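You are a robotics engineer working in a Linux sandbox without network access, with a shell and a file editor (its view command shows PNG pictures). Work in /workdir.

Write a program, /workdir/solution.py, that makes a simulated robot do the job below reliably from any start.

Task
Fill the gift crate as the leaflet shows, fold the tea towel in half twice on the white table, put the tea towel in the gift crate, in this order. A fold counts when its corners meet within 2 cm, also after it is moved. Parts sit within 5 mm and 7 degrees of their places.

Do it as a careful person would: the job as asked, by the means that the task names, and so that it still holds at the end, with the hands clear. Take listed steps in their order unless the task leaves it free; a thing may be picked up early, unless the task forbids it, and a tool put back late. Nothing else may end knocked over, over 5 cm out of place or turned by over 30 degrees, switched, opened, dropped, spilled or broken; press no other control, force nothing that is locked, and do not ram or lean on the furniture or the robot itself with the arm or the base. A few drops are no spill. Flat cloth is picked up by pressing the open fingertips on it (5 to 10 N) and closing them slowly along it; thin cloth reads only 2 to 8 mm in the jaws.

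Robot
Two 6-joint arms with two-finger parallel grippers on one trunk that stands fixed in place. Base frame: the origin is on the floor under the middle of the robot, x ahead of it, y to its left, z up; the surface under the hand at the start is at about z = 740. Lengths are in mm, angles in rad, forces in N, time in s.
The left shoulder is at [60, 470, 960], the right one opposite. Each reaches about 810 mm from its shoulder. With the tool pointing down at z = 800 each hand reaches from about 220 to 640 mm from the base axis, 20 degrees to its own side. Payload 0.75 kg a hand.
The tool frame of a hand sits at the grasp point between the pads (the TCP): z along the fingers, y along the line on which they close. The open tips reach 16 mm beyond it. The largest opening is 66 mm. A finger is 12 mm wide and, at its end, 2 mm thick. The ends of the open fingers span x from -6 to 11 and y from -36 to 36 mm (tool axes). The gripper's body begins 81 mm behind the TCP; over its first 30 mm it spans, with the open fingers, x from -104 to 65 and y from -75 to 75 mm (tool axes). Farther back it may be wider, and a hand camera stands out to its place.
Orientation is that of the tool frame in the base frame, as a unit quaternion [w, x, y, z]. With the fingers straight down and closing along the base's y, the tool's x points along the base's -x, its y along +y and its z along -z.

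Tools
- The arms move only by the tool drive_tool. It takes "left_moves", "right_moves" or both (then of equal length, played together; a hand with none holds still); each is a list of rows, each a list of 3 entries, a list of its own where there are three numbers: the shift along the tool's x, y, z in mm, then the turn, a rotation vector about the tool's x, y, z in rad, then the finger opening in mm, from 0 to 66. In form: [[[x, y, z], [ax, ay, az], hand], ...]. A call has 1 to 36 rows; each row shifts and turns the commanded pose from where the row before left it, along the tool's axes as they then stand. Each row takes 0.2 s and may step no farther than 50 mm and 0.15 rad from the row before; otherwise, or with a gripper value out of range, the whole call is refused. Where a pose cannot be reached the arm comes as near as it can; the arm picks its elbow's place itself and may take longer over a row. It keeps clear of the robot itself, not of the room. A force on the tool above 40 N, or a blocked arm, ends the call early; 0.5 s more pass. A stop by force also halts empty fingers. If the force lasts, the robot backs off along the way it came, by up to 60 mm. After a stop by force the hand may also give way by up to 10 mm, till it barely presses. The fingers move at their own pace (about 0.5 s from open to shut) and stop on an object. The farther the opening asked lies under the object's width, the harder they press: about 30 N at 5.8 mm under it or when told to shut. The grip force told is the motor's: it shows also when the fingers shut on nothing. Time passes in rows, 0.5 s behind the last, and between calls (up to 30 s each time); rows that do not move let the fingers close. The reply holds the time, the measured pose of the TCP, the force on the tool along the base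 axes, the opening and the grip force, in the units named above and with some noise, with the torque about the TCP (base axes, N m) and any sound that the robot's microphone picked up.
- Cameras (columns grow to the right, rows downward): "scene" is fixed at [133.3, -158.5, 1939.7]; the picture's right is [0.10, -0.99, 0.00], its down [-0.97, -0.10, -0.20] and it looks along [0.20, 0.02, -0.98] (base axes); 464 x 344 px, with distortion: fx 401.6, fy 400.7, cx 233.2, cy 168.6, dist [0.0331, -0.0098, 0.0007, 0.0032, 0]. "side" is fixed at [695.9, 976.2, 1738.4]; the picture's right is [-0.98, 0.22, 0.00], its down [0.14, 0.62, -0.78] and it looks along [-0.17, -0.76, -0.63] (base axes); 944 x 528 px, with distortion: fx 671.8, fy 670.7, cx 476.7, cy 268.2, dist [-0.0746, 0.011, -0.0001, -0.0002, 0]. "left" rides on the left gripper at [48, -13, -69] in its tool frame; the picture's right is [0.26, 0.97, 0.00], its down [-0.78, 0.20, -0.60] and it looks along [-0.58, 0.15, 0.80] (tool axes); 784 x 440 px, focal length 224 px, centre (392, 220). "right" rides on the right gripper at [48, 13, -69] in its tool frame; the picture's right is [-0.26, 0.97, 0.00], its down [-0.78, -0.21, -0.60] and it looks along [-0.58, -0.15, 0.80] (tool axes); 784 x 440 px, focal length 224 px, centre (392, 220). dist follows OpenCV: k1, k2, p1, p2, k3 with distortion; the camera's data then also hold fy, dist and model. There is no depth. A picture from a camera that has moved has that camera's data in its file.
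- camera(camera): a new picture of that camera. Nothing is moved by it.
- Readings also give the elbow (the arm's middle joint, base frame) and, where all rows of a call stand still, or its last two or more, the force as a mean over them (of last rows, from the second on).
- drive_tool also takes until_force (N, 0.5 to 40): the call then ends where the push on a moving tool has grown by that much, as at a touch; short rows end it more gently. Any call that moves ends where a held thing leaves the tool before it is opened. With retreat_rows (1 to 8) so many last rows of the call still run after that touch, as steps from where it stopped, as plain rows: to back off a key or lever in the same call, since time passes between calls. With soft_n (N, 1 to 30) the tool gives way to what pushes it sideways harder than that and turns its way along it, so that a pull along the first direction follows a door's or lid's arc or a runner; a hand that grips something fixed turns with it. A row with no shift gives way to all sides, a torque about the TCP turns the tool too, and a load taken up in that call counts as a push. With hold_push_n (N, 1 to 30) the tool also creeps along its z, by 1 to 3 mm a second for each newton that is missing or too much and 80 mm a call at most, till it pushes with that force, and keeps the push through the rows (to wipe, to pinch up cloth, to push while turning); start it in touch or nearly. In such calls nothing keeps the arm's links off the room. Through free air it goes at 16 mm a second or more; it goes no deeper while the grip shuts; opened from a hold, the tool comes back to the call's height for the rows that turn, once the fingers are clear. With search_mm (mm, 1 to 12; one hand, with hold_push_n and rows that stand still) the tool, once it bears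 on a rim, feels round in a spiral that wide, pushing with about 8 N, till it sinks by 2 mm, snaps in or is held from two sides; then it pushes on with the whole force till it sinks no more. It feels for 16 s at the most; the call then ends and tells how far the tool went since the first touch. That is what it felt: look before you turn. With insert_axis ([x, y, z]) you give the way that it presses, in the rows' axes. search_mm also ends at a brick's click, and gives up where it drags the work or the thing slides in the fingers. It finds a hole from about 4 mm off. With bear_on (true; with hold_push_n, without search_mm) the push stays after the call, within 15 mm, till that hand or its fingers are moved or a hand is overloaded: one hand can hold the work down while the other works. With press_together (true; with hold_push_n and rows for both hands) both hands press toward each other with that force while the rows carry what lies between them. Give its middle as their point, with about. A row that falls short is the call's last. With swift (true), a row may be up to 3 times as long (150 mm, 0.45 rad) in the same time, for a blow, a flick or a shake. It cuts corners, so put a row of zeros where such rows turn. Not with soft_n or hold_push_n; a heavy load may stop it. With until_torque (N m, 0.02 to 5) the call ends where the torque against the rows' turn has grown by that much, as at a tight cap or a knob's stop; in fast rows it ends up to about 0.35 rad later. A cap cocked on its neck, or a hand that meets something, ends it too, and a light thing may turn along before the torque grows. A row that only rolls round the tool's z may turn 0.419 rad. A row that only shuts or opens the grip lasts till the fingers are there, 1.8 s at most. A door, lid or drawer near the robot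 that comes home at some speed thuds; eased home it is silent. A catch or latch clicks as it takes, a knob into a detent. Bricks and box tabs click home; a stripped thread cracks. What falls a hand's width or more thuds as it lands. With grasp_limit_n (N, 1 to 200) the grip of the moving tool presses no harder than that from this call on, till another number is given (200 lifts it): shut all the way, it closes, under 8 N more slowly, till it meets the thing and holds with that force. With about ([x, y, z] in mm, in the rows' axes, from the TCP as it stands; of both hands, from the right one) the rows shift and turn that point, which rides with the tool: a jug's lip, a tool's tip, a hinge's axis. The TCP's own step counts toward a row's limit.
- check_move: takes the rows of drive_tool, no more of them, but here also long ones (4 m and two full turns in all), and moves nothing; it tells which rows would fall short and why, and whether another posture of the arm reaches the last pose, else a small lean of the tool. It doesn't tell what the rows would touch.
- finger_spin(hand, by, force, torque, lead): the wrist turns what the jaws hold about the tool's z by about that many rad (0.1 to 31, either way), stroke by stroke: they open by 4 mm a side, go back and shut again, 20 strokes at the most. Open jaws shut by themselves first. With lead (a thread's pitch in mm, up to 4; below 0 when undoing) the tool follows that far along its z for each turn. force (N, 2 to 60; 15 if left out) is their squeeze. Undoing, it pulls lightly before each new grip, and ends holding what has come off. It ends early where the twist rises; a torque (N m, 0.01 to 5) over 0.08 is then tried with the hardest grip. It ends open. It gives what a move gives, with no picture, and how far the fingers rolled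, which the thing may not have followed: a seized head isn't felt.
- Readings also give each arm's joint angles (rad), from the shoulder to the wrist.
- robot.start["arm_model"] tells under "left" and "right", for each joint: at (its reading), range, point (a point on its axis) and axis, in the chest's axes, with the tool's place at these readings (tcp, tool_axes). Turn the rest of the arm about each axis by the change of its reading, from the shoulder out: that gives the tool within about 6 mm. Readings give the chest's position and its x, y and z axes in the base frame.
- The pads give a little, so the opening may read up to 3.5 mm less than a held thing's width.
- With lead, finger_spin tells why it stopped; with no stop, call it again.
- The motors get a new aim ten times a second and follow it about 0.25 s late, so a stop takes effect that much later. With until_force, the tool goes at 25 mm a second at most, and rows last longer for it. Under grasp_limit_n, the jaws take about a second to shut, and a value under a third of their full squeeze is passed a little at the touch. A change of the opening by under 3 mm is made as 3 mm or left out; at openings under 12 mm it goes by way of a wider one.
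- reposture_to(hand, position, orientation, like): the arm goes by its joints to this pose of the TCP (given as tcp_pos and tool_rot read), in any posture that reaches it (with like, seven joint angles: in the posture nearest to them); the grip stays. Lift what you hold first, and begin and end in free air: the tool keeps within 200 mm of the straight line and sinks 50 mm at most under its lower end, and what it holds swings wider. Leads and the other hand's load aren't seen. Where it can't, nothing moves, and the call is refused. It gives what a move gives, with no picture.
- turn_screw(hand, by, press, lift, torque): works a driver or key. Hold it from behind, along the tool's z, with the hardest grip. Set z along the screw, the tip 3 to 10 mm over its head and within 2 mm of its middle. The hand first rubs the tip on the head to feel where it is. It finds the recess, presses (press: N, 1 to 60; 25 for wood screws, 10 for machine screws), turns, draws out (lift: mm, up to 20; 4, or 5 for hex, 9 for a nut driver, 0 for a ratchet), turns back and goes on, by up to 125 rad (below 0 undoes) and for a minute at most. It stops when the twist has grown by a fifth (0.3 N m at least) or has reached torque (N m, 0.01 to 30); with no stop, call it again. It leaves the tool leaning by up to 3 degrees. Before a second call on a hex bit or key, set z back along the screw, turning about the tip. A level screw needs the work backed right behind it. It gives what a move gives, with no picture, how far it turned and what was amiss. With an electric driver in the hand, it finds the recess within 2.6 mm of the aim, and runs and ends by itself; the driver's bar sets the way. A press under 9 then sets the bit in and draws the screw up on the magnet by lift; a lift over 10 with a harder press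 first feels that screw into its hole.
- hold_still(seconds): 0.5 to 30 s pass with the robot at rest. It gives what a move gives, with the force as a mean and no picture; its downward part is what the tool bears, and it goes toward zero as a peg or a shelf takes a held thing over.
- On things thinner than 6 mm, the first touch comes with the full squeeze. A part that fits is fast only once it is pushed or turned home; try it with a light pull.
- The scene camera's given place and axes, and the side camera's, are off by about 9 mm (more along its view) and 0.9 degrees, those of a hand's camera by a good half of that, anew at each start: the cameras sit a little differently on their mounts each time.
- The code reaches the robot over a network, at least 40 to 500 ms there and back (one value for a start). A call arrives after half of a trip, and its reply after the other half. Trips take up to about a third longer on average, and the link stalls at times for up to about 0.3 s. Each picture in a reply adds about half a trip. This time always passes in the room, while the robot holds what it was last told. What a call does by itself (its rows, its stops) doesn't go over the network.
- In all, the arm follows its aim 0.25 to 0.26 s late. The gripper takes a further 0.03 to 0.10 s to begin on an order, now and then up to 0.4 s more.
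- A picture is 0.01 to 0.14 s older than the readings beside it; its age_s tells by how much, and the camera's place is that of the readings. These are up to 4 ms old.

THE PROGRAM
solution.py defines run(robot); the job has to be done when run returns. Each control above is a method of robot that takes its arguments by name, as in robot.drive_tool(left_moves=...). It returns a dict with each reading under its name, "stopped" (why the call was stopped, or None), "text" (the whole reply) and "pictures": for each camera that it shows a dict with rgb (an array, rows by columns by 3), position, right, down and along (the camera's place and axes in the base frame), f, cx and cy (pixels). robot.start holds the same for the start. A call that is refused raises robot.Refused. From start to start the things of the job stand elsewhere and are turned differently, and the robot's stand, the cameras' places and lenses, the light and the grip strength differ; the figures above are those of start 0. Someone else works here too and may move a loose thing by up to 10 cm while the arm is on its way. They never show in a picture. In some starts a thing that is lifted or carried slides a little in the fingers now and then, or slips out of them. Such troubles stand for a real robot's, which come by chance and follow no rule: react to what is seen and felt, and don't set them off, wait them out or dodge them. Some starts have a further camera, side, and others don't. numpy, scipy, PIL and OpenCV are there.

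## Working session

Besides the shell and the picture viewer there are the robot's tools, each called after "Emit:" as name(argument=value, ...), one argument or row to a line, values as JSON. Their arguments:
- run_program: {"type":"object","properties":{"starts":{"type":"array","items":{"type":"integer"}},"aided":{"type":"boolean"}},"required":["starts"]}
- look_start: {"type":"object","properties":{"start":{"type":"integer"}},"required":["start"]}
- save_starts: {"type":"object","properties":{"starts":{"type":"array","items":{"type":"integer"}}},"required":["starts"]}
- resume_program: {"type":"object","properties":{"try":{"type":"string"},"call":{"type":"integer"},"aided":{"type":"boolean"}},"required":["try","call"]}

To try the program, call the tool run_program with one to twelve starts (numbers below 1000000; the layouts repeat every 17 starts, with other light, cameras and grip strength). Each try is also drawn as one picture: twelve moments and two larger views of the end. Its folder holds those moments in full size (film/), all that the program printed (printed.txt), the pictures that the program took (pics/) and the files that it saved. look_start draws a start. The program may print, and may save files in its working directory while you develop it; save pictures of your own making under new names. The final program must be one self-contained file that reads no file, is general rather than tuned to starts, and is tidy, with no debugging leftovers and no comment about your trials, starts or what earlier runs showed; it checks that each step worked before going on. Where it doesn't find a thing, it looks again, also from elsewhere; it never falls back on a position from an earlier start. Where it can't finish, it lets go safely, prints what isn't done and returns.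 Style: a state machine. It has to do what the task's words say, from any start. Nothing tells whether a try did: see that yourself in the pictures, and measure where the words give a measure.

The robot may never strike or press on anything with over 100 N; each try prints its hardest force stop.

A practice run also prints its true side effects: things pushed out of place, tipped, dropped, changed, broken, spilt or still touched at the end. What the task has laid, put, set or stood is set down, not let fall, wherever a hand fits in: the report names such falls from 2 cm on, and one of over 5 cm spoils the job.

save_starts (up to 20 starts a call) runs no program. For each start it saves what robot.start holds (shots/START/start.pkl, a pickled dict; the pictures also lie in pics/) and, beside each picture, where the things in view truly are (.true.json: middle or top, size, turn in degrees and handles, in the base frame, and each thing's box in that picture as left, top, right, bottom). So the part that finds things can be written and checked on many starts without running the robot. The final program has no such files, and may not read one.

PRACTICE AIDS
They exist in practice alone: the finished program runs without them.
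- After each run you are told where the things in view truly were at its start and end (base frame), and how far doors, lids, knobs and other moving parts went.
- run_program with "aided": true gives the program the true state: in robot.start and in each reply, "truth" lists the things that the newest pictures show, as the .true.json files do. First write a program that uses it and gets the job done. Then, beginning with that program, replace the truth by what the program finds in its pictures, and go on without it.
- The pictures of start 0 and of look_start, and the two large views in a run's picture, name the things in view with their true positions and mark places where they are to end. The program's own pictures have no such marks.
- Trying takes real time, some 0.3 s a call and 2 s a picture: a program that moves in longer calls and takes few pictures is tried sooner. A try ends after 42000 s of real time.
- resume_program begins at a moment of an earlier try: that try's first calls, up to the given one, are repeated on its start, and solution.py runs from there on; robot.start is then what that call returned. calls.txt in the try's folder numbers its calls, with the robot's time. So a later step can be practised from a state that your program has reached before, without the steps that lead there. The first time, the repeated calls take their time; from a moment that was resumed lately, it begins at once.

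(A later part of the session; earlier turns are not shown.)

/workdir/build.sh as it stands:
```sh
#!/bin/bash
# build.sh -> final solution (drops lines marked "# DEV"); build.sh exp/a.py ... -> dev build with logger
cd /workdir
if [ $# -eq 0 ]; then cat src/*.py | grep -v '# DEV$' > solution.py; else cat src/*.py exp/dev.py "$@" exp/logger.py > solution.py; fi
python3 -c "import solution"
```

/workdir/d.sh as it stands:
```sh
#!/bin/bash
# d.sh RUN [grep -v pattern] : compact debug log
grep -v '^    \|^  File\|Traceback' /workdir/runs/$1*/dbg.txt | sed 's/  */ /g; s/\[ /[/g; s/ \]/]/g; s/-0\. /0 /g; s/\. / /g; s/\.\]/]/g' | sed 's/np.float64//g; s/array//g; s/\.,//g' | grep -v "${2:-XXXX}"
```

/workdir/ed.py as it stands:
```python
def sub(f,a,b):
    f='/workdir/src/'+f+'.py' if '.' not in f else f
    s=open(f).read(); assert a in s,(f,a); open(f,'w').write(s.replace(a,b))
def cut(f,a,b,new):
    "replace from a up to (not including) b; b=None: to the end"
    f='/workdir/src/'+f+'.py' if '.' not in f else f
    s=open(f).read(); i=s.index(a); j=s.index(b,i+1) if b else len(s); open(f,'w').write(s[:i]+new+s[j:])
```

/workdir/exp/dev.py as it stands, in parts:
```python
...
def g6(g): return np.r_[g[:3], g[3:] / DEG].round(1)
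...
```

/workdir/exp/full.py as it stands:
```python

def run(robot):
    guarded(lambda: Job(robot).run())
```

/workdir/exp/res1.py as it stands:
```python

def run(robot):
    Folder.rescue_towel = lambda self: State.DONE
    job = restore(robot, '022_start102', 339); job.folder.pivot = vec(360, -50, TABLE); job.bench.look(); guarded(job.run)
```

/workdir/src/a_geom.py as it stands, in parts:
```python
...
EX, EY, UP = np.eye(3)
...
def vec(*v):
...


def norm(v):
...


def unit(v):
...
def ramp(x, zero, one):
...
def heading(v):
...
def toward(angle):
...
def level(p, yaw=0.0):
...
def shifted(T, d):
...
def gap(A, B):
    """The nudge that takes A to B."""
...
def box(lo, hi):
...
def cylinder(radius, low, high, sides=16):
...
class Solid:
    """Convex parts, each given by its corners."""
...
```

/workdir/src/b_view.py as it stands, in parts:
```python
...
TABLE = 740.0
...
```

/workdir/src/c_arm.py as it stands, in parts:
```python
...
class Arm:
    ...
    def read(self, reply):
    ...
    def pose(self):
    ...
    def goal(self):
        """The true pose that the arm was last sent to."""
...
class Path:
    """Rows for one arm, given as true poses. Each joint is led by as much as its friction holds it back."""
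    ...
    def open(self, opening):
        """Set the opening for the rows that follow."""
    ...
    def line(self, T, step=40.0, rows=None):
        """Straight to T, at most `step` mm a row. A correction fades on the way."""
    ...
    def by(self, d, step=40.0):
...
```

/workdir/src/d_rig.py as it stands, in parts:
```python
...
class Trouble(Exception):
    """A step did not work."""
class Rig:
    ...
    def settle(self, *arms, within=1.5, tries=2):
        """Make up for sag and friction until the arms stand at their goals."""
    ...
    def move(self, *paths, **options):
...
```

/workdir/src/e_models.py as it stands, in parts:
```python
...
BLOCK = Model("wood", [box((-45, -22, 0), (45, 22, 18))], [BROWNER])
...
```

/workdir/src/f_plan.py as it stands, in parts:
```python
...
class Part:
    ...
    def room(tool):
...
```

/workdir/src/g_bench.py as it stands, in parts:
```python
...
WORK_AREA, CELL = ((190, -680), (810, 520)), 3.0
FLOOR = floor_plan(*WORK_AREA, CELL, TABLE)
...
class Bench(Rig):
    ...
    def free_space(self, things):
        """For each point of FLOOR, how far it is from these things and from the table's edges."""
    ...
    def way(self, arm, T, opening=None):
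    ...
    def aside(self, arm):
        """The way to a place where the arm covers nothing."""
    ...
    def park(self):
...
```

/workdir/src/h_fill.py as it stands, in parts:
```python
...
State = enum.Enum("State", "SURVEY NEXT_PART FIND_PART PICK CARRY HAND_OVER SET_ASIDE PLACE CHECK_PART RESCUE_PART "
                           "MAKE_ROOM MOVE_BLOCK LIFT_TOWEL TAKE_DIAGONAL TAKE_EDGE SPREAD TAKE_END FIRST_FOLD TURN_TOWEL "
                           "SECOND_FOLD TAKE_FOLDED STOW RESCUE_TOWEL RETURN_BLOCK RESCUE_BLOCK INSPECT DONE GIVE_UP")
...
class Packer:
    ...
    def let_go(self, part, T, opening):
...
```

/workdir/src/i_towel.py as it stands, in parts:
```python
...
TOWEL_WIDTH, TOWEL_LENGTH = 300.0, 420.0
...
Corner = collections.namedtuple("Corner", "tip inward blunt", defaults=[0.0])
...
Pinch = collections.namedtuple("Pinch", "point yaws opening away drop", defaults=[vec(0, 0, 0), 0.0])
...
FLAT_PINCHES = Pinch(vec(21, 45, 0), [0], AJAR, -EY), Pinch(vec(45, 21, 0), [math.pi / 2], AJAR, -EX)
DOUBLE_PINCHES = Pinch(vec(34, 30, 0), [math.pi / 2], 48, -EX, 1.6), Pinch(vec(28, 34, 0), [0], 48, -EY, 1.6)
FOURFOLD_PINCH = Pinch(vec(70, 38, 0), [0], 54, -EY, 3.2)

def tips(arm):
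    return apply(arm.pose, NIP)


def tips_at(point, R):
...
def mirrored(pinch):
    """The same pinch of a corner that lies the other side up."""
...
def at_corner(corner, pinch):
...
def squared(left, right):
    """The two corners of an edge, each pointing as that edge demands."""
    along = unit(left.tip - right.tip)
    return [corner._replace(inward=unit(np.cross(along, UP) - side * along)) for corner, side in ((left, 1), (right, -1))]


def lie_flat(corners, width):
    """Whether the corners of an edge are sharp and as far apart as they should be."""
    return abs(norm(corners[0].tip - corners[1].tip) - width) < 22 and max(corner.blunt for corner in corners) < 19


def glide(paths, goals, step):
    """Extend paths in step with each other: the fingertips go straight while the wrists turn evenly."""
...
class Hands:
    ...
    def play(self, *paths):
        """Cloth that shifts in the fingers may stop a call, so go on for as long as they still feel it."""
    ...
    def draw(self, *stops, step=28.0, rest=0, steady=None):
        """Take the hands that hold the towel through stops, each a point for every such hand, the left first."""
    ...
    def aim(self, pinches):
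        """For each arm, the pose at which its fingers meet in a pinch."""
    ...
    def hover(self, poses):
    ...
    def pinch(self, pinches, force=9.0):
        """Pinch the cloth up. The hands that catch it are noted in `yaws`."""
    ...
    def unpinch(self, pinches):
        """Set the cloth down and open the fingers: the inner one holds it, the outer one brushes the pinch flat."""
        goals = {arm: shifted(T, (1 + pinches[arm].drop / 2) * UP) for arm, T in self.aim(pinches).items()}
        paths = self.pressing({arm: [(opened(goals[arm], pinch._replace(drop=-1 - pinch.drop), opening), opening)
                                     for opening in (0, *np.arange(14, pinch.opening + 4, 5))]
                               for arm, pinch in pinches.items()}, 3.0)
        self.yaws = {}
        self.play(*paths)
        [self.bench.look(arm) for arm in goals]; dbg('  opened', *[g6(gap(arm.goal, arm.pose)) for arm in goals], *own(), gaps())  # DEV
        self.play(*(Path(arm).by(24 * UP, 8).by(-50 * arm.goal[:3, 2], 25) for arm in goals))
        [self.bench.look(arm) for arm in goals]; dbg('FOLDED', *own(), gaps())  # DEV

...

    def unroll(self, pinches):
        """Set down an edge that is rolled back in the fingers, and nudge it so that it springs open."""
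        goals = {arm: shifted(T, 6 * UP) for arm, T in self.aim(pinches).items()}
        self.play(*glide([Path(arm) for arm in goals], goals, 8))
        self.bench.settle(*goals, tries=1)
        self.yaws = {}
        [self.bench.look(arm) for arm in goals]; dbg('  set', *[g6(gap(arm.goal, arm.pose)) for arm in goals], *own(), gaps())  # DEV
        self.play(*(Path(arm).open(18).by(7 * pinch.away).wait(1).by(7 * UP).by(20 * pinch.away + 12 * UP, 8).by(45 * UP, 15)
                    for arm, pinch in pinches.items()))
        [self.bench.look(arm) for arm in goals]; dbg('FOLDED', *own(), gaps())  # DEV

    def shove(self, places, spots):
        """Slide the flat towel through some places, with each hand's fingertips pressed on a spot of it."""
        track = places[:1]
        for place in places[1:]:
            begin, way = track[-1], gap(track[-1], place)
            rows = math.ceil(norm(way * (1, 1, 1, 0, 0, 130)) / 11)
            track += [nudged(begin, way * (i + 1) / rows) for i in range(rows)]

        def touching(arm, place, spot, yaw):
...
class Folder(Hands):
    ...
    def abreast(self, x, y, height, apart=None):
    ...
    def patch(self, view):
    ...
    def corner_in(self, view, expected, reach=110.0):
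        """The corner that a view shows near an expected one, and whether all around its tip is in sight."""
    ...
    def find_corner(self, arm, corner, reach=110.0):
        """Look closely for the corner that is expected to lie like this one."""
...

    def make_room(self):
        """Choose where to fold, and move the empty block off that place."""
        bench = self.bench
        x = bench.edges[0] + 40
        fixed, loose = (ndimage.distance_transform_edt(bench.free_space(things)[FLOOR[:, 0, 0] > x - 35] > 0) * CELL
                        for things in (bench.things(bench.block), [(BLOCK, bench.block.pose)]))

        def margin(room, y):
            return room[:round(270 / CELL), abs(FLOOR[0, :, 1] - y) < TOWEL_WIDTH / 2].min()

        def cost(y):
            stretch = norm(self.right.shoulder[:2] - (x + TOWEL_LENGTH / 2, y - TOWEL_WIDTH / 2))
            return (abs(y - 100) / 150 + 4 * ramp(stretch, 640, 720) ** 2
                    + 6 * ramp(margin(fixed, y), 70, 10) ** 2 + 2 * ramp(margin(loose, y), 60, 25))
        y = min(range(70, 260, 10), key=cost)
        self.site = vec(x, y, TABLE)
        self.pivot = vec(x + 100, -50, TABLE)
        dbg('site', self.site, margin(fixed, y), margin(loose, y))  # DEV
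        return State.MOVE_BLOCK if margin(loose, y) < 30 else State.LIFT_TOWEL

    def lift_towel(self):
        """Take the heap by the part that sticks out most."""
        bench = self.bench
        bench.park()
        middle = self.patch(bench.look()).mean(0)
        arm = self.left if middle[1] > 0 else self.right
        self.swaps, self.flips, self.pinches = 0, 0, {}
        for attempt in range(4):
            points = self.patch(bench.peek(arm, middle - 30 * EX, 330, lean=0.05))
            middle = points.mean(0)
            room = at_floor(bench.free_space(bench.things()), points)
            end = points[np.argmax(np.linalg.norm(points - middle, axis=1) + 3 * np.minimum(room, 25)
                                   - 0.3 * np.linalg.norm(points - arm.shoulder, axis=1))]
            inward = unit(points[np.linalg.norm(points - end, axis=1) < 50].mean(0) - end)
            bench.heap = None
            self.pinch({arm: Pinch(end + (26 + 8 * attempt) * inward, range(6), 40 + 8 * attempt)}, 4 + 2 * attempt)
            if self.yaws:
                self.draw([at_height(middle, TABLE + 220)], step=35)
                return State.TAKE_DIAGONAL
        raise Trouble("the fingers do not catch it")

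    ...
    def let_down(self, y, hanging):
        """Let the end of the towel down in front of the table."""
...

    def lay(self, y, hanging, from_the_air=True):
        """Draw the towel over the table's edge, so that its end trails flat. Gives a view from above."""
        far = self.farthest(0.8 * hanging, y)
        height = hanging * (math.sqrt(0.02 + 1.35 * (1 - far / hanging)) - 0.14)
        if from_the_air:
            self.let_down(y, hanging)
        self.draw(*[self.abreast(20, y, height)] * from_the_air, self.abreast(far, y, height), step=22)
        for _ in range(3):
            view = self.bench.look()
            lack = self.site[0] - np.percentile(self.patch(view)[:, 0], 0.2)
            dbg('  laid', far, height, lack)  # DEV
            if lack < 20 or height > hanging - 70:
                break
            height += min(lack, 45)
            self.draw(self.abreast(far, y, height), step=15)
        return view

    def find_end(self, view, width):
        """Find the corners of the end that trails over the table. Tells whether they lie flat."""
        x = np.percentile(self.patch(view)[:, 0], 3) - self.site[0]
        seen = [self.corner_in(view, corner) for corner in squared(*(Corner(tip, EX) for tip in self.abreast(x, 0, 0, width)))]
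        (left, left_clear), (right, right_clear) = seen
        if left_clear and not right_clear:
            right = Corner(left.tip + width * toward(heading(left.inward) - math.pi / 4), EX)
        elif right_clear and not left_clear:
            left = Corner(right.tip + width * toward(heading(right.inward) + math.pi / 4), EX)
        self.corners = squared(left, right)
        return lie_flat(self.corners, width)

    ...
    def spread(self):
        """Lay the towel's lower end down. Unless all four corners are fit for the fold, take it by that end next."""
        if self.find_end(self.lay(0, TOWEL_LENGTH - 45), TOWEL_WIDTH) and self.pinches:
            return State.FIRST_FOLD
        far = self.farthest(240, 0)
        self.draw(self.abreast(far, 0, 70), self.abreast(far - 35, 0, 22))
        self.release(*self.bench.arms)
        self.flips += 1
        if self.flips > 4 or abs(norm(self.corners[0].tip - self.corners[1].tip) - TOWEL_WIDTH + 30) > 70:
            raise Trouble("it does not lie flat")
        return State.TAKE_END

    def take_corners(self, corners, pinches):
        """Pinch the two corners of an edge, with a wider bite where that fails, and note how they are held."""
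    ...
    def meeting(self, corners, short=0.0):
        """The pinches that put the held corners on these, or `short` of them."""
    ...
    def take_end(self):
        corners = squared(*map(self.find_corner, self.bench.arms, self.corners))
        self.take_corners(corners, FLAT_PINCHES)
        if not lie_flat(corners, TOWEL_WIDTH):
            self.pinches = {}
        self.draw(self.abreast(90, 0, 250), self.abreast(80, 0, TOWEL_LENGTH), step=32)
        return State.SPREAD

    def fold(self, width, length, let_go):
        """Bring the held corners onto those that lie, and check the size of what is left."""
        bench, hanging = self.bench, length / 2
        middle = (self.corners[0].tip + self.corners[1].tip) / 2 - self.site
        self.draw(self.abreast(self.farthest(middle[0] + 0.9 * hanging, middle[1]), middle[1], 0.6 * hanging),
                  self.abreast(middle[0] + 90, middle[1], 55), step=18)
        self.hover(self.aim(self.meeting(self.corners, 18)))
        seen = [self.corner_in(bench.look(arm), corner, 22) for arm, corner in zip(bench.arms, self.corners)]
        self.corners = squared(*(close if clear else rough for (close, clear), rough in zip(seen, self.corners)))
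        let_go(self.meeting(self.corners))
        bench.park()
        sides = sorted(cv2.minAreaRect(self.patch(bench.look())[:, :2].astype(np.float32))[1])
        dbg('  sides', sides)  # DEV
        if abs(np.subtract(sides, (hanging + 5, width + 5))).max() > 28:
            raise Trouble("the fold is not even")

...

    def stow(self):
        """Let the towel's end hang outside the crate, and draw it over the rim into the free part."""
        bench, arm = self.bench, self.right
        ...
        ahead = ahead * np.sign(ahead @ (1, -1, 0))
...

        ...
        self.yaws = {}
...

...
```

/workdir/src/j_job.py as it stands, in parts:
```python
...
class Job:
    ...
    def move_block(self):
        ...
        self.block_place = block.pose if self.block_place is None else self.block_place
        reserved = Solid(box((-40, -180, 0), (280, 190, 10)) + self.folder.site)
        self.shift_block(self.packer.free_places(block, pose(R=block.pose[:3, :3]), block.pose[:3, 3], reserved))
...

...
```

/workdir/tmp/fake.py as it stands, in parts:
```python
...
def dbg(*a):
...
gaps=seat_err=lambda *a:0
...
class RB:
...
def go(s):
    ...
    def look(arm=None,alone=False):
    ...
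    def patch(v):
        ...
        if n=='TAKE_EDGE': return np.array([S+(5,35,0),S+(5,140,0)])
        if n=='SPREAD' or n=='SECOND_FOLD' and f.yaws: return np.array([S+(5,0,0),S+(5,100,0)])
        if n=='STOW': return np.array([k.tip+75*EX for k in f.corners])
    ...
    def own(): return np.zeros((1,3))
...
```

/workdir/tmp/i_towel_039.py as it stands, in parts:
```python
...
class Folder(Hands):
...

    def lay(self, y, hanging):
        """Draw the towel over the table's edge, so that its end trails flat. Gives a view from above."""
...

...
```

```bash
cd /workdir; python3 - <<'EOF'
import cv2,numpy as np,glob
a=[cv2.imread('runs/043_start102/im/%s.png'%n) for n in('035_right','045_right','048_right','047_left')]
b=sorted(glob.glob('runs/041_start102/im/*right.png'));print([x[-13:] for x in b])
a+=[cv2.imread(x) for x in b if x[-13:-10] in('036','047','050')]
a=[cv2.resize(x[0:300,200:620],None,fx=1.1,fy=1.1) for x in a]
while len(a)%4:a.append(a[0]*0)
cv2.imwrite('tmp/a.png',np.vstack([np.hstack(a[i:i+4]) for i in range(0,len(a),4)]))
EOF
```

```text
['005_right.png', '010_right.png', '013_right.png', '028_right.png', '036_right.png', '042_right.png', '047_right.png', '050_right.png', '053_right.png', '056_right.png', '059_right.png', '065_right.png', '069_right.png', '073_right.png', '076_right.png']
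```

View /workdir/tmp/a.png

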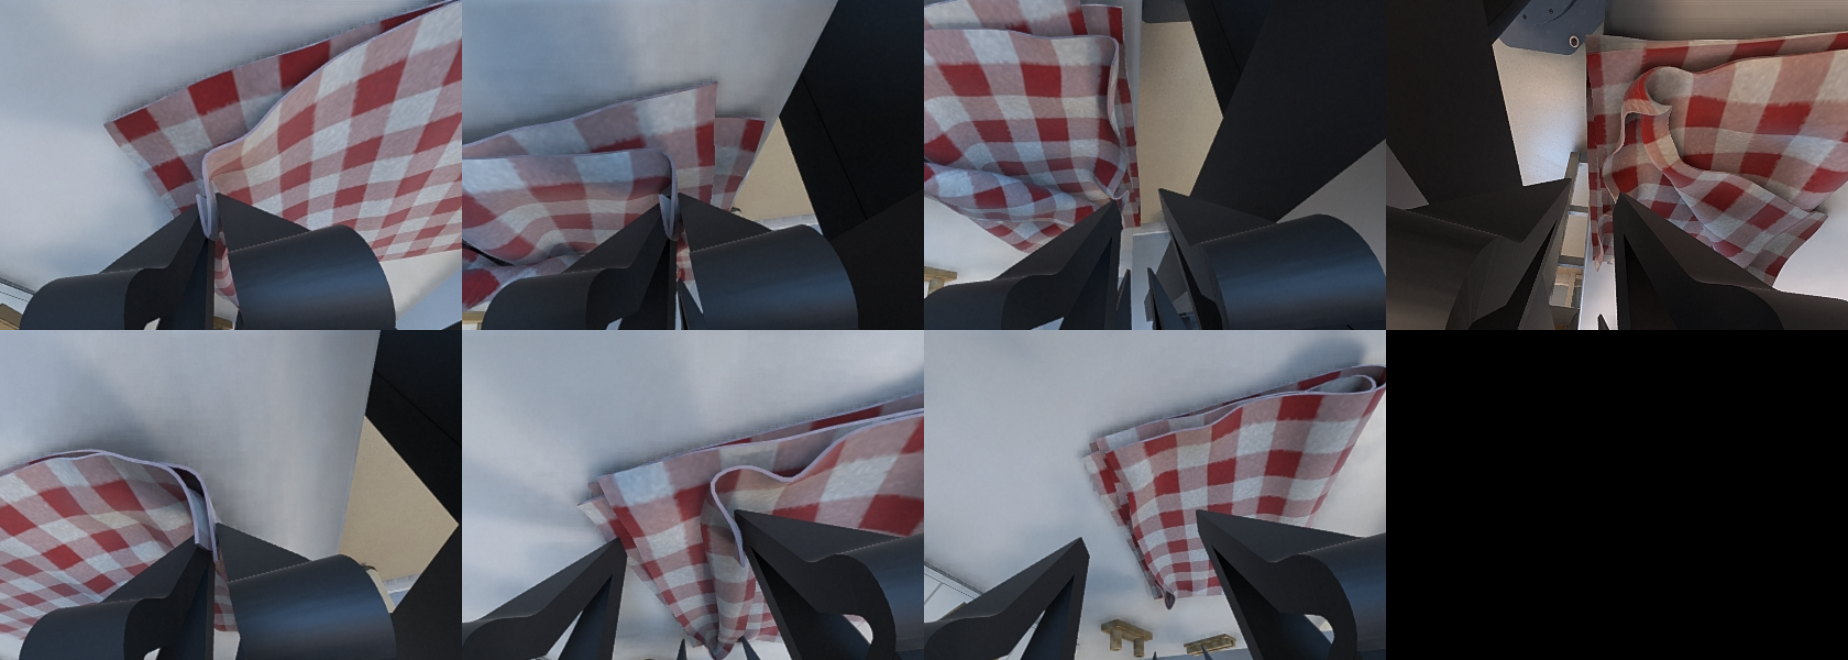

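```bash
cd /workdir; cat tmp/plans.py; python3 tmp/plans.py
```

```text
exec(open('tmp/plan.py').read())
save('tmp/a.png',grid([plan(s) for s in range(17)],6))
for s in range(17):
    L=LAY[s];print(s,'crate',L['C'][:2,3].round(),round(heading(L['C'][:3,0])/DEG),'holder',L['H'][:2,3].round(),'block',L['B'][:2,3].round(),'table',load(s)[1]['white table_top']['top'][:2])
0 crate [ 435. -477.] 89 holder [527. 138.] block [405. 265.] table [530.0, -100.0]
1 crate [ 430. -234.] -93 holder [592. 327.] block [413. 341.] table [580.0, 50.0]
2 crate [ 435. -332.] -92 holder [601. 223.] block [410. 299.] table [580.0, -50.0]
3 crate [ 482. -356.] -179 holder [709. 413.] block [405. 380.] table [580.0, 50.0]
4 crate [ 423. -270.] 93 holder [591. 346.] block [379. 354.] table [530.0, 0.0]
5 crate [ 410. -189.] -174 holder [590. 254.] block [413. 340.] table [530.0, 0.0]
6 crate [ 618. -385.] -56 holder [644. 424.] block [406. 348.] table [580.0, 50.0]
7 crate [ 444. -220.] -6 holder [626. 325.] block [461. 216.] table [580.0, -50.0]
8 crate [ 439. -323.] -102 holder [609. 355.] block [429. 268.] table [530.0, 0.0]
9 crate [ 429. -357.] 98 holder [578. 374.] block [433. 318.] table [530.0, 0.0]
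10 crate [ 416. -375.] 85 holder [607. 374.] block [442. 295.] table [530.0, 0.0]
11 crate [ 416. -197.] 88 holder [628. 282.] block [433. 356.] table [580.0, 0.0]
12 crate [ 420. -261.] 86 holder [538. 286.] block [370. 301.] table [530.0, 0.0]
13 crate [ 393. -295.] -89 holder [592. 292.] block [424. 367.] table [530.0, 0.0]
14 crate [ 438. -345.] -91 holder [628. 234.] block [473. 301.] table [580.0, -50.0]
15 crate [ 460. -175.] 10 holder [632. 363.] block [419. 278.] table [530.0, 0.0]
16 crate [ 399. -280.] -91 holder [588. 276.] block [413. 239.] table [530.0, -50.0]
```

View /workdir/tmp/a.png

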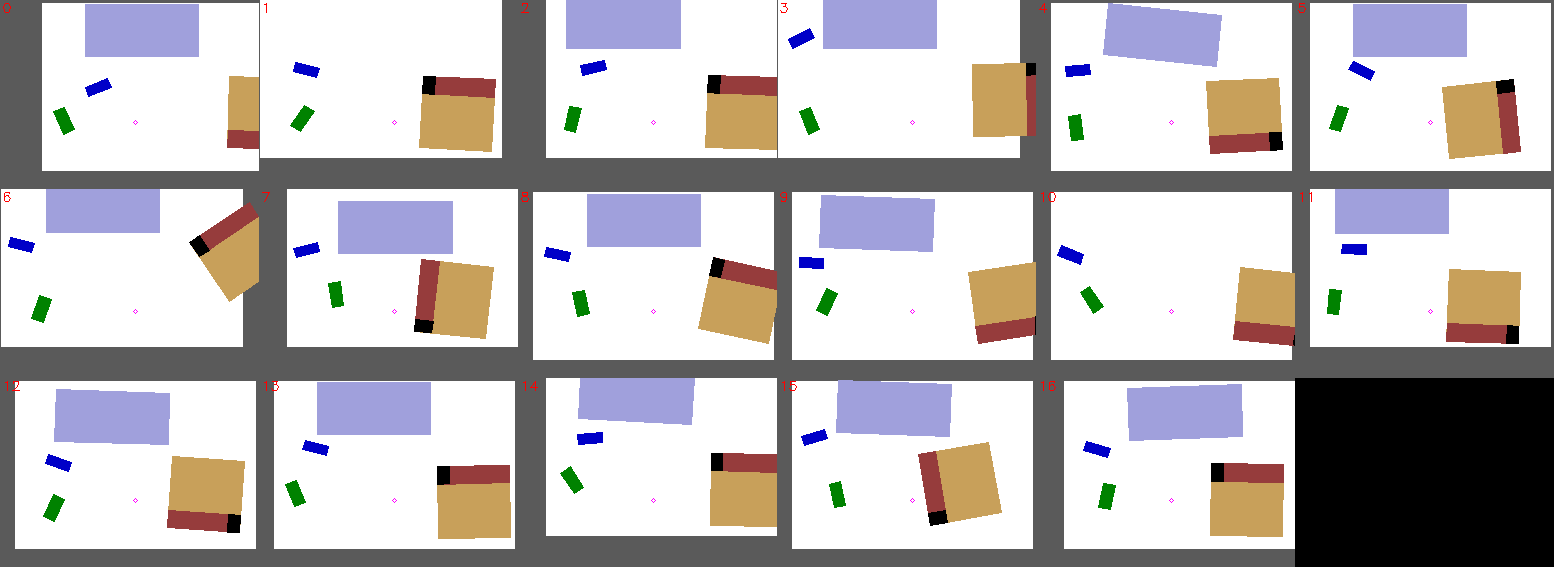

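```bash
cd /workdir; cat > tmp/e.py <<'EOF'
from ed import *
f='src/i_towel.py'
cut(f,"DOUBLE_PINCHES =","\n\n\ndef tips(",'''DOUBLE_PINCHES = Pinch(vec(30, 40, 0), [0], 52, -EY, 1.6), Pinch(vec(40, 28, 0), [math.pi / 2], 52, -EX, 1.6)
FOURFOLD_PINCH = Pinch(vec(68, 44, 0), [0], 58, -EY, 3.2)''')
sub(f,'''def lie_flat(corners, width):''','''def edge(middle, width, facing=1):
    """The left and right corner of an edge that faces the robot, or with `facing` -1 away from it."""
    return [Corner(middle + side * width / 2 * EY, unit((facing, -side, 0))) for side in (1, -1)]


def lie_flat(corners, width):''')
sub(f,'''    along = unit(left.tip - right.tip)
    return [corner._replace(inward=unit(np.cross(along, UP) - side * along)) for corner, side in ((left, 1), (right, -1))]''',
'''    along = unit(left.tip - right.tip)
    across = np.cross(along, UP) * np.sign(left.inward[0] + right.inward[0])
    return [corner._replace(inward=unit(across - side * along)) for corner, side in ((left, 1), (right, -1))]''')
cut(f,"    def unroll(self","    def shove(",'''    def unroll(self, pinches):
        """Set down an edge that is rolled back in the fingers, let it spring up, and stroke it flat."""
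        goals = self.aim(pinches)
        self.play(*glide([Path(arm) for arm in goals], {arm: shifted(T, 6 * UP) for arm, T in goals.items()}, 8))
        self.bench.settle(*goals, tries=1)
        self.yaws = {}
        [self.bench.look(arm) for arm in goals]; dbg('  set', *[g6(gap(arm.goal, arm.pose)) for arm in goals], *own(), gaps())  # DEV

        def stroke(*steps):
            paths = [Path(arm) for arm in goals]
            for (opening, ahead, up), path in itertools.product(steps, paths):
                path.open(opening).line(shifted(goals[path.arm], ahead * pinches[path.arm].away + up * UP), 9)
            self.play(*paths)
            [self.bench.look(arm) for arm in goals]; dbg('  stroked', *own(), gaps())  # DEV
        stroke((18, 7, 6), (18, 7, 6), (18, 9, 18), (18, 27, 32))
        stroke((0, 8, 44), (0, -16, 40), (0, -14, 20), (0, 8, 15), (0, 20, 9), (0, 25, -4), (0, 25, 50))

''')
cut(f,"    def make_room(self","    def lift_towel(",'''    def make_room(self):
        """Choose where to spread the towel and where to turn it, and see whether the empty block is in the way."""
        bench = self.bench
        x = bench.edges[0] + 40
        beyond = FLOOR[:, 0, 0] > x - 35
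        fixed, loose = (ndimage.distance_transform_edt(bench.free_space(things)[beyond] > 0) * CELL
                        for things in (bench.things(bench.block), [(BLOCK, bench.block.pose)]))

        def margin(room, y):
            return room[:round(270 / CELL), abs(FLOOR[0, :, 1] - y) < TOWEL_WIDTH / 2].min()

        def cost(y):
            stretch = norm(self.right.shoulder[:2] - (x + TOWEL_LENGTH / 2, y - TOWEL_WIDTH / 2))
            return (abs(y - 100) / 150 + 4 * ramp(stretch, 640, 720) ** 2
                    + 6 * ramp(margin(fixed, y), 70, 10) ** 2 + 2 * ramp(margin(loose, y), 60, 25))
        y = min(range(70, 260, 10), key=cost)
        self.site = vec(x, y, TABLE)
        best = np.argmin(np.linalg.norm((FLOOR[beyond] - (x + 130, 0, TABLE)) * (3, 1, 0), axis=-1)
                         + 10 * np.maximum(200 - fixed, 0) + 2 * np.maximum(200 - loose, 0))
        self.pivot = FLOOR[beyond].reshape(-1, 3)[best]
        dbg('site', self.site, margin(fixed, y), margin(loose, y), self.pivot, fixed.flat[best], loose.flat[best])  # DEV
        return State.MOVE_BLOCK if margin(loose, y) < 30 or loose.flat[best] < 190 else State.LIFT_TOWEL

''')
sub(f,'''        x = np.percentile(self.patch(view)[:, 0], 3) - self.site[0]
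        seen = [self.corner_in(view, corner) for corner in squared(*(Corner(tip, EX) for tip in self.abreast(x, 0, 0, width)))]
''','''        x = np.percentile(self.patch(view)[:, 0], 3)
        seen = [self.corner_in(view, corner) for corner in edge(vec(x, *self.site[1:]), TOWEL_WIDTH)]
''')
sub(f,"def find_end(self, view, width):","def find_end(self, view):")
sub(f,"tip + width * toward(","tip + TOWEL_WIDTH * toward(")
sub(f,"lie_flat(self.corners, width)","lie_flat(self.corners)")
sub(f,"lie_flat(corners, TOWEL_WIDTH)","lie_flat(corners)")
sub(f,"def lie_flat(corners, width):","def lie_flat(corners):")
sub(f,"corners[1].tip) - width) < 22","corners[1].tip) - TOWEL_WIDTH) < 22")
sub(f,"Whether the corners of an edge are","Whether the corners of a short edge are")
sub(f,"self.find_end(self.lay(0, TOWEL_LENGTH - 45), TOWEL_WIDTH)","self.find_end(self.lay(0, TOWEL_LENGTH - 45))")
sub(f,"def lay(self, y, hanging, from_the_air=True):","def lay(self, y, hanging):")
sub(f,'''        if from_the_air:
            self.let_down(y, hanging)
        self.draw(*[self.abreast(20, y, height)] * from_the_air, self''','''        self.let_down(y, hanging)
        self.draw(self.abreast(20, y, height), self''')
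cut(f,"    def fold(self, width","    def stow(self",'''    def fold(self, size, let_go):
        """Bring the held corners onto those that lie, and check the size of what is left."""
        bench = self.bench
        self.hover(self.aim(self.meeting(self.corners, 18)))
        seen = [self.corner_in(bench.look(arm), corner, 22) for arm, corner in zip(bench.arms, self.corners)]
        self.corners = squared(*(close if clear else rough for (close, clear), rough in zip(seen, self.corners)))
        let_go(self.meeting(self.corners))
        bench.park()
        sides = sorted(cv2.minAreaRect(self.patch(bench.look())[:, :2].astype(np.float32))[1])
        dbg('FOLDED', sides, *own(), gaps())  # DEV
        if abs(np.subtract(sides, size) - 5).max() > 28:
            raise Trouble("the fold is not even")

    def over(self, short, height):
        """Where the hands are on their way to the corners that lie."""
        return [pinch.point + height * UP for pinch in self.meeting(self.corners, short).values()]

    def first_fold(self):
        behind = (tips(self.left) - self.over(0, 0)[0])[0]
        self.draw(self.over(min(behind, 165), 125), self.over(60, 55), step=18)
        self.fold((TOWEL_LENGTH / 2, TOWEL_WIDTH), self.unpinch)
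        return State.TURN_TOWEL

    def placed(self, depth):
        """The pose of the towel's middle, with x pointing from its corners to the last fold."""
        left, right = self.corners
        ahead = unit(left.inward + right.inward)
        return level((left.tip + right.tip + depth * ahead) / 2, heading(ahead))

    def find_edge(self, middle, width, facing):
        return squared(*(self.find_corner(arm, corner, 70) for arm, corner in zip(self.bench.arms, edge(middle, width, facing))))

    def turn_towel(self):
        """Give the folded towel a quarter turn on the table, and take it by its near end."""
        begin = self.placed(TOWEL_LENGTH / 2)
        middle = vec(self.site[0] + TOWEL_WIDTH / 2 - 10, *self.pivot[1:])
        self.shove([begin, pose(self.pivot, begin[:3, :3]), level(self.pivot, math.pi / 2), level(middle, math.pi / 2)],
                   [vec(70, 90, 4), vec(-70, -90, 4)])
        self.corners = self.find_edge(middle - TOWEL_WIDTH / 2 * EX, TOWEL_LENGTH / 2, 1)
        self.take_corners(self.corners, DOUBLE_PINCHES)
        return State.SECOND_FOLD

    def second_fold(self):
        """Draw the towel nearer, and fold it away from the robot."""
        self.draw(self.over(-30, 50), self.over(-70, 110), step=14, steady=0.4)
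        view = self.bench.look()
        middle = vec(np.percentile(self.patch(view)[:, 0], 99), (tips(self.left) + tips(self.right))[1] / 2, TABLE)
        self.corners = squared(*(self.corner_in(view, corner, 50)[0] for corner in edge(middle, TOWEL_LENGTH / 2, -1)))
        self.pinches = {arm: mirrored(pinch) for arm, pinch in self.pinches.items()}
        self.draw(self.over(110, 105), self.over(48, 58), step=14, steady=0.4)
        self.fold((TOWEL_WIDTH / 2, TOWEL_LENGTH / 2), self.unroll)
        return State.TAKE_FOLDED

    def take_folded(self):
        """Turn the towel back, so that its closed short side lies far, and take it by the middle of that side."""
        bench, begin = self.bench, self.placed(TOWEL_WIDTH / 2)
        middle = vec(self.site[0] + 80, self.pivot[1] - 45, TABLE)
        self.shove([begin, level(middle, math.pi / 2)], [vec(50, -72, 7), vec(-50, 72, 7)])
        corner = self.find_edge(middle + TOWEL_LENGTH / 4 * EX, TOWEL_WIDTH / 2, -1)[1]
        bench.move(bench.aside(self.left))
        self.pinch({self.right: at_corner(corner, FOURFOLD_PINCH)})
        if not self.yaws:
            raise Trouble("the fingers do not catch it")
        return State.STOW

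''')
sub(f,'''        self.play(*(Path(arm).by(24 * UP, 8).by(-50 * arm.goal[:3, 2], 25) for arm in goals))
        [self.bench.look(arm) for arm in goals]; dbg('FOLDED', *own(), gaps())  # DEV''','''        self.play(*(Path(arm).by(24 * UP, 8).by(-50 * arm.goal[:3, 2], 25) for arm in goals))
        [self.bench.look(arm) for arm in goals]  # DEV''')
sub('src/j_job.py',"reserved = Solid(box((-40, -180, 0), (280, 190, 10)) + self.folder.site)","reserved = Solid(box((-40, -180, 0), (280, 190, 10)) + self.folder.site, cylinder(195, 0, 10) + self.folder.pivot)")
EOF
PYTHONPATH=. python3 tmp/e.py; python3 - <<'EOF'
import re
s=open('/workdir/tmp/fake.py').read()
s=s.replace("if n=='SPREAD' or n=='SECOND_FOLD' and f.yaws: return","if n=='SECOND_FOLD' and f.yaws: return np.array([S+(165,0,0),S+(165,100,0)])\n        if n=='SPREAD': return")
open('/workdir/tmp/fake.py','w').write(s)
EOF
./build.sh exp/full.py; python3 tmp/fake.py -t -v 0 | grep -v '     hit\|  off' | sed -n '/site/p;/FIRST_FOLD/,/INSPECT/p' | cut -c1-170
```

```text
   site [260. 100. 740.] 0.0 0.0 [385. -53. 740.] 201.5365971728212 279.14512354687486
   == FIRST_FOLD
     drew [2, 2] [370. 229. 795.] [370. -29. 795.] | [0. 0. 0.]
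     aim ('left', array([328., 229., 742.]), -90, 7) ('right', array([328., -29., 743.]), 90, 14)
     aim ('left', array([310., 229., 742.]), -90, 7) ('right', array([310., -29., 743.]), 90, 14)
     opened [ 0.  0. -0.  0.  0. -0.] [ 0.  0.  0. -0.  0.  0.] [0. 0. 0.] 0
   FOLDED [210.0, 300.0] [0. 0. 0.] 0
   == TURN_TOWEL
     shove 0.4659196167280554 0.23505675317051897 60
   SHOVED [0. 0. 0.] 0
     aim ('left', array([290.,  22., 744.]), -90, 21) ('right', array([ 290., -130.,  744.]), 101, 28)
     pressed (2, 0.1, array([-4.,  4., -9.]), 0) (2, 0.1, array([-3., -2., -5.]), 1) [0. 0. 0.]
     lifted [2, 2] [0. 0. 0.]
   == SECOND_FOLD
     drew [2, 2] [220.  22. 850.] [ 220. -130.  850.] | [0. 0. 0.]
     drew [2, 2] [337.  21. 798.] [ 337. -131.  798.] | [0. 0. 0.]
     aim ('left', array([367.,  21., 744.]), -90, 28) ('right', array([ 367., -131.,  744.]), 90, 21)
     aim ('left', array([385.,  21., 744.]), -90, 28) ('right', array([ 385., -131.,  744.]), 79, 21)
     set [ 0.  0.  0.  0. -0. -0.] [-0. -0.  0.  0.  0.  0.] [0. 0. 0.] 0
     stroked [0. 0. 0.] 0
     stroked [0. 0. 0.] 0
   FOLDED [150.0, 210.0] [0. 0. 0.] 0
   == TAKE_FOLDED
     shove 0.8431232273278262 0.20192138718524122 29.466512088548257
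   SHOVED [0. 0. 0.] 0
     aim ('right', array([ 401., -105.,  744.]), 90, 7)
     pressed (2, 0.1, array([ -3.,  -6., -15.]), 1) [0. 0. 0.]
     lifted [2] [0. 0. 0.]
   == STOW
     drew [2] [ 311. -145. 1054.] | [0. 0. 0.]
   HUNG 0
     drew [2] [ 468. -308.  996.] | [0. 0. 0.]
     drew [2] [ 466. -433.  866.] | [0. 0. 0.]
   HALF 0
     drew [2] [ 464. -545.  758.] | [0. 0. 0.]
   LAID 0
   STOWED [ 469.  443. -740.] 0
   == INSPECT
```

```bash
cd /workdir; sed -i 's/vec(360, -50, TABLE)/vec(385, -53, TABLE)/' exp/res1.py; PYTHONPATH=. python3 - <<'EOF'
from ed import *
f='src/i_towel.py'
sub(f,"return (abs(y - 100) / 150 + 4","return (abs(y - 20) / 150 + 4")
sub(f,"y = min(range(70, 260, 10), key=cost)","y = min(range(-110, 260, 10), key=cost)")
EOF
./build.sh exp/full.py; cp solution.py tmp/sol_dry.py; head -5 exp/v2.py; ./build.sh exp/res1.py; (python3 tmp/fake.py -t > tmp/dry.txt 2>&1 &)
```

```text
import sys; sys.path.insert(0,"/workdir")
from lib0 import *
for _f in sorted(glob.glob('src/*.py')): exec(compile(open(_f).read(),_f,'exec'))
exec('def tool'+open('exp/v1.py').read().split('def tool')[1])
def g6(g): return np.r_[g[:3], g[3:] / DEG].round(1)
```

Emit:
resume_program(
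  try="022_start102",
  call=339,
  aided=true,
)

```text
start 102: the program ran to its end; ended at 677 s after 35 calls; force stops 0; side effects: none; picture: runs/044_start102/film.png
truly, at the start (base frame, mm): gift crate middle [435.0, -477.0, 760.0], turned 89.0 degrees; crate divider middle [405.0, 265.0, 767.0], turned -156.0 degrees; rhubarb sauce jar middle [480.0, -222.0, 768.0], turned 139.0 degrees; chia jam jar middle [489.0, -75.0, 768.0], turned 174.0 degrees; maple syrup jar middle [676.0, -356.0, 768.0], turned -68.0 degrees; chutney jar middle [568.0, -186.0, 768.0], turned 53.0 degrees; jam spoon middle [516.0, 164.0, 804.0], turned -68.0 degrees; syrup dipper middle [537.0, 112.0, 800.0], turned -68.0 degrees; tea towel middle [377.0, 31.0, 761.0], its own corners [[489.0, 39.0, 741.0], [388.0, 41.0, 741.0], [265.0, -34.0, 741.0], [336.0, 56.0, 791.0]], 18% lying open; white table top [530.0, -100.0, 740.0], turned 90.0 degrees; gift crate top [465.0, -477.0, 746.0], turned -91.0 degrees; slotted block middle [405.0, 265.0, 749.0], turned -66.0 degrees
truly, at the end (base frame, mm): gift crate middle [434.0, -483.0, 760.0], turned 90.0 degrees; crate divider middle [366.0, -484.0, 767.0], turned 90.0 degrees; rhubarb sauce jar middle [334.0, -550.0, 774.0], turned 112.0 degrees; chia jam jar middle [333.0, -496.0, 774.0], turned -5.0 degrees; maple syrup jar middle [335.0, -441.0, 774.0], turned 143.0 degrees; chutney jar middle [335.0, -385.0, 774.0], turned -21.0 degrees; jam spoon middle [347.0, -590.0, 798.0], turned 90.0 degrees; syrup dipper middle [318.0, -590.0, 795.0], turned -138.0 degrees; tea towel middle [394.0, -58.0, 742.0], its own corners [[536.0, -162.0, 741.0], [240.0, -150.0, 744.0], [247.0, -155.0, 742.0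], [538.0, -160.0, 744.0]], 51% lying open; white table top [530.0, -100.0, 740.0], turned 90.0 degrees; gift crate top [464.0, -483.0, 746.0], turned -90.0 degrees; slotted block middle [405.0, 265.0, 749.0], turned -65.0 degrees; spoon holder middle [527.0, 139.0, 760.0], turned -69.0 degrees
truly, parts that move: light switch rocker turns from -7 (shut) to 7 (open) degrees: 7 at the start, 7 to 7 on the way, 7 at the end
began 11:20:43
The crate is filled, and the folded towel lies in it.
ended 11:26:17 real 333 cpu 4 sim 675.8
```

```bash
cd /workdir; ./d.sh 044 ' off \|route' | cut -c1-260; cat tmp/dry.txt | cut -c1-200 | grep -v 'HIT.* -[4-9] \|The crate is'
```

```text
[1 624s] == FIRST_FOLD
[2 629s] drew [2.0, 1.4] [376 158 800] [354 -80 803] | [252 -100 741] [272 192 746] [363 175 781] [342 -95 783]
[2 629s] aim ('left', ([331 164 742]), -93, 7) ('right', ([311 -82 743]), 87, 14)
[4 630s] corner left True [272 190] -45 0 true [0 2 6]
[5 630s] corner right True [255 -101] 42 3 true [-3 1 1]
[5 630s] aim ('left', ([313 163 742]), -93, 7) ('right', ([292 -82 743]), 87, 14)
[10 637s] opened [7.1 -2.2 4.4 -0.6 -0.5 -0.2] [4.7 2.4 3.7 0.8 -0.4 -0.2] [251 -101 741] [276 193 744] [273 189 744] [252 -93 744] [8, 5, 295, 282, 290, 287]
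[15 643s] FOLDED [211.90342712402344, 304.4367980957031] [251 -100 741] [276 193 744] [272 188 743] [253 -102 744] [4, 6, 294, 290, 288, 295]
[15 643s] == TURN_TOWEL
[15 643s] shove 0.31 0.09 60
[21 662s] SHOVED [536 -162 741] [240 -150 744] [247 -155 742] [538 -160 744] [4, 8, 296, 291, 289, 298]
[23 665s] corner left True [251 47] -46 7 true [-11 -197 4]
[25 667s] corner right True [245 -154] 42 3 true [2 -1 2]
[25 667s] aim ('left', ([290 16 744]), -92, 28) ('right', ([286 -127 744]), 88, 21)
[30 675s] STOP right hand out of reach, approached as far as the arm can: row 3 (row 3: the arm would meet the robot's body; short by 4.0 mm and 0.0 rad)
[31 676s] TROUBLE TURN_TOWEL it found no way there; nothing moved
[34 676s] == RESCUE_TOWEL
   site [ 260. -110.  740.] 63.28506932918697 189.0 [385. -53. 740.] 201.5365971728212 279.14512354687486
0 DONE sim 246 cpu 11
   site [310. 100. 740.] 45.79301256742124 51.0 [439. 103. 740.] 201.2013916452866 195.0
    [('turn_towel', 593), ('shove', 275)]
   TROUBLE TURN_TOWEL the hands cannot get there
    [('turn_towel', 593), ('shove', 275)]
   TROUBLE TURN_TOWEL the hands cannot get there
Stopped, because in step TURN_TOWEL the hands cannot get there. Not done: the towel is not folded and in the crate.
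1 TURN_TOWEL sim 272 cpu 15
   site [310.  10. 740.] 51.26402247190518 111.0 [439.   4. 740.] 201.0 264.0
2 DONE sim 243 cpu 11
   site [310.  20. 740.] 93.0 174.0 [439.   1. 740.] 222.0 347.75422355450985
3 DONE sim 242 cpu 12
   site [260.  90. 740.] 72.0 90.0 [391.  64. 740.] 200.73116349984122 265.08866441249427
4 DONE sim 242 cpu 12
   site [260. 170. 740.] 60.0 0.0 [367. 145. 740.] 200.55173896029922 175.57049866079439
   block to [646. 364. 740.]
    [('turn_towel', 593), ('shove', 275)]
   TROUBLE TURN_TOWEL the hands cannot get there
    [('turn_towel', 593), ('shove', 275)]
   TROUBLE TURN_TOWEL the hands cannot get there
Stopped, because in step TURN_TOWEL the hands cannot get there. Not done: the towel is not folded and in the crate.
5 TURN_TOWEL sim 290 cpu 18
   site [310.  20. 740.] 118.98319209031163 144.0 [439.   1. 740.] 249.0 312.0
6 DONE sim 240 cpu 16
   site [310. 140. 740.] 66.0 0.0 [409. 121. 740.] 199.83242980057065 67.0820393249937
   block to [718. 328. 740.]
    [('turn_towel', 593), ('shove', 275)]
   TROUBLE TURN_TOWEL the hands cannot get there
    [('turn_towel', 593), ('shove', 275)]
   TROUBLE TURN_TOWEL the hands cannot get there
Stopped, because in step TURN_TOWEL the hands cannot get there. Not done: the towel is not folded and in the crate.
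7 TURN_TOWEL sim 295 cpu 20
   site [260.  40. 740.] 57.0 51.0 [391.  31. 740.] 200.73116349984122 207.0
8 DONE sim 242 cpu 15
   site [260.  20. 740.] 82.37718130647589 111.0 [391.   1. 740.] 224.01785643113365 288.1405906844782
9 DONE sim 241 cpu 14
   site [260.  20. 740.] 102.0 84.0 [391.   1. 740.] 237.17082451262849 253.44230112591703
10 DONE sim 242 cpu 13
   site [310. 130. 740.] 42.0 51.0 [436. 139. 740.] 200.19240744843444 190.91883092036784
    [('turn_towel', 593), ('shove', 275)]
   TROUBLE TURN_TOWEL the hands cannot get there
    [('turn_towel', 593), ('shove', 275)]
   TROUBLE TURN_TOWEL the hands cannot get there
Stopped, because in step TURN_TOWEL the hands cannot get there. Not done: the towel is not folded and in the crate.
11 TURN_TOWEL sim 273 cpu 20
   site [260.  70. 740.] 34.98571136907181 45.0 [388.  79. 740.] 201.2013916452866 183.22117781522962
   block to [370. 352. 740.]
   block to [370. 301. 740.]
12 DONE sim 271 cpu 16
   site [260.  60. 740.] 72.0 123.0 [391.  40. 740.] 201.0 291.0
13 DONE sim 242 cpu 16
   site [310.  20. 740.] 71.30918594402829 90.0 [439.   1. 740.] 210.02142747824567 258.15692901799093
14 DONE sim 241 cpu 14
   site [260. 180. 740.] 61.846584384264915 0.0 [376. 151. 740.] 200.124960961895 96.04686356149273
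   block to [730. 364. 740.]
    [('turn_towel', 593), ('shove', 275)]
   TROUBLE TURN_TOWEL the hands cannot get there
    [('turn_towel', 593), ('shove', 275)]
   TROUBLE TURN_TOWEL the hands cannot get there
Stopped, because in step TURN_TOWEL the hands cannot get there. Not done: the towel is not folded and in the crate.
15 TURN_TOWEL sim 293 cpu 19
   site [260.  70. 740.] 69.0 0.0 [388.  55. 740.] 201.0 161.27616066858735
   block to [418. 328. 740.]
   block to [413. 239. 740.]
16 DONE sim 275 cpu 16
```

```bash
cd /workdir; ls shots/6/pics shots/3/pics | head -30; python3 - <<'EOF'
import cv2,numpy as np,glob
a=[cv2.resize(cv2.imread(glob.glob('shots/%d/pics/*scene.png'%s)[0]),None,fx=1.3,fy=1.3) for s in(1,3,6,7,11,15)]
h=min(x.shape[0] for x in a);w=min(x.shape[1] for x in a);a=[cv2.resize(x,(w,h)) for x in a]
cv2.imwrite('tmp/a.png',np.vstack([np.hstack(a[i:i+3]) for i in(0,3)]))
EOF
```

```text
shots/3/pics:
000_left.json
000_left.png
000_left.true.json
000_right.json
000_right.png
000_right.true.json
000_scene.json
000_scene.png
000_scene.true.json
000_side.json
000_side.png
000_side.true.json

shots/6/pics:
000_left.json
000_left.png
000_left.true.json
000_right.json
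000_right.png
000_right.true.json
000_scene.json
000_scene.png
000_scene.true.json
000_side.json
000_side.png
000_side.true.json
```

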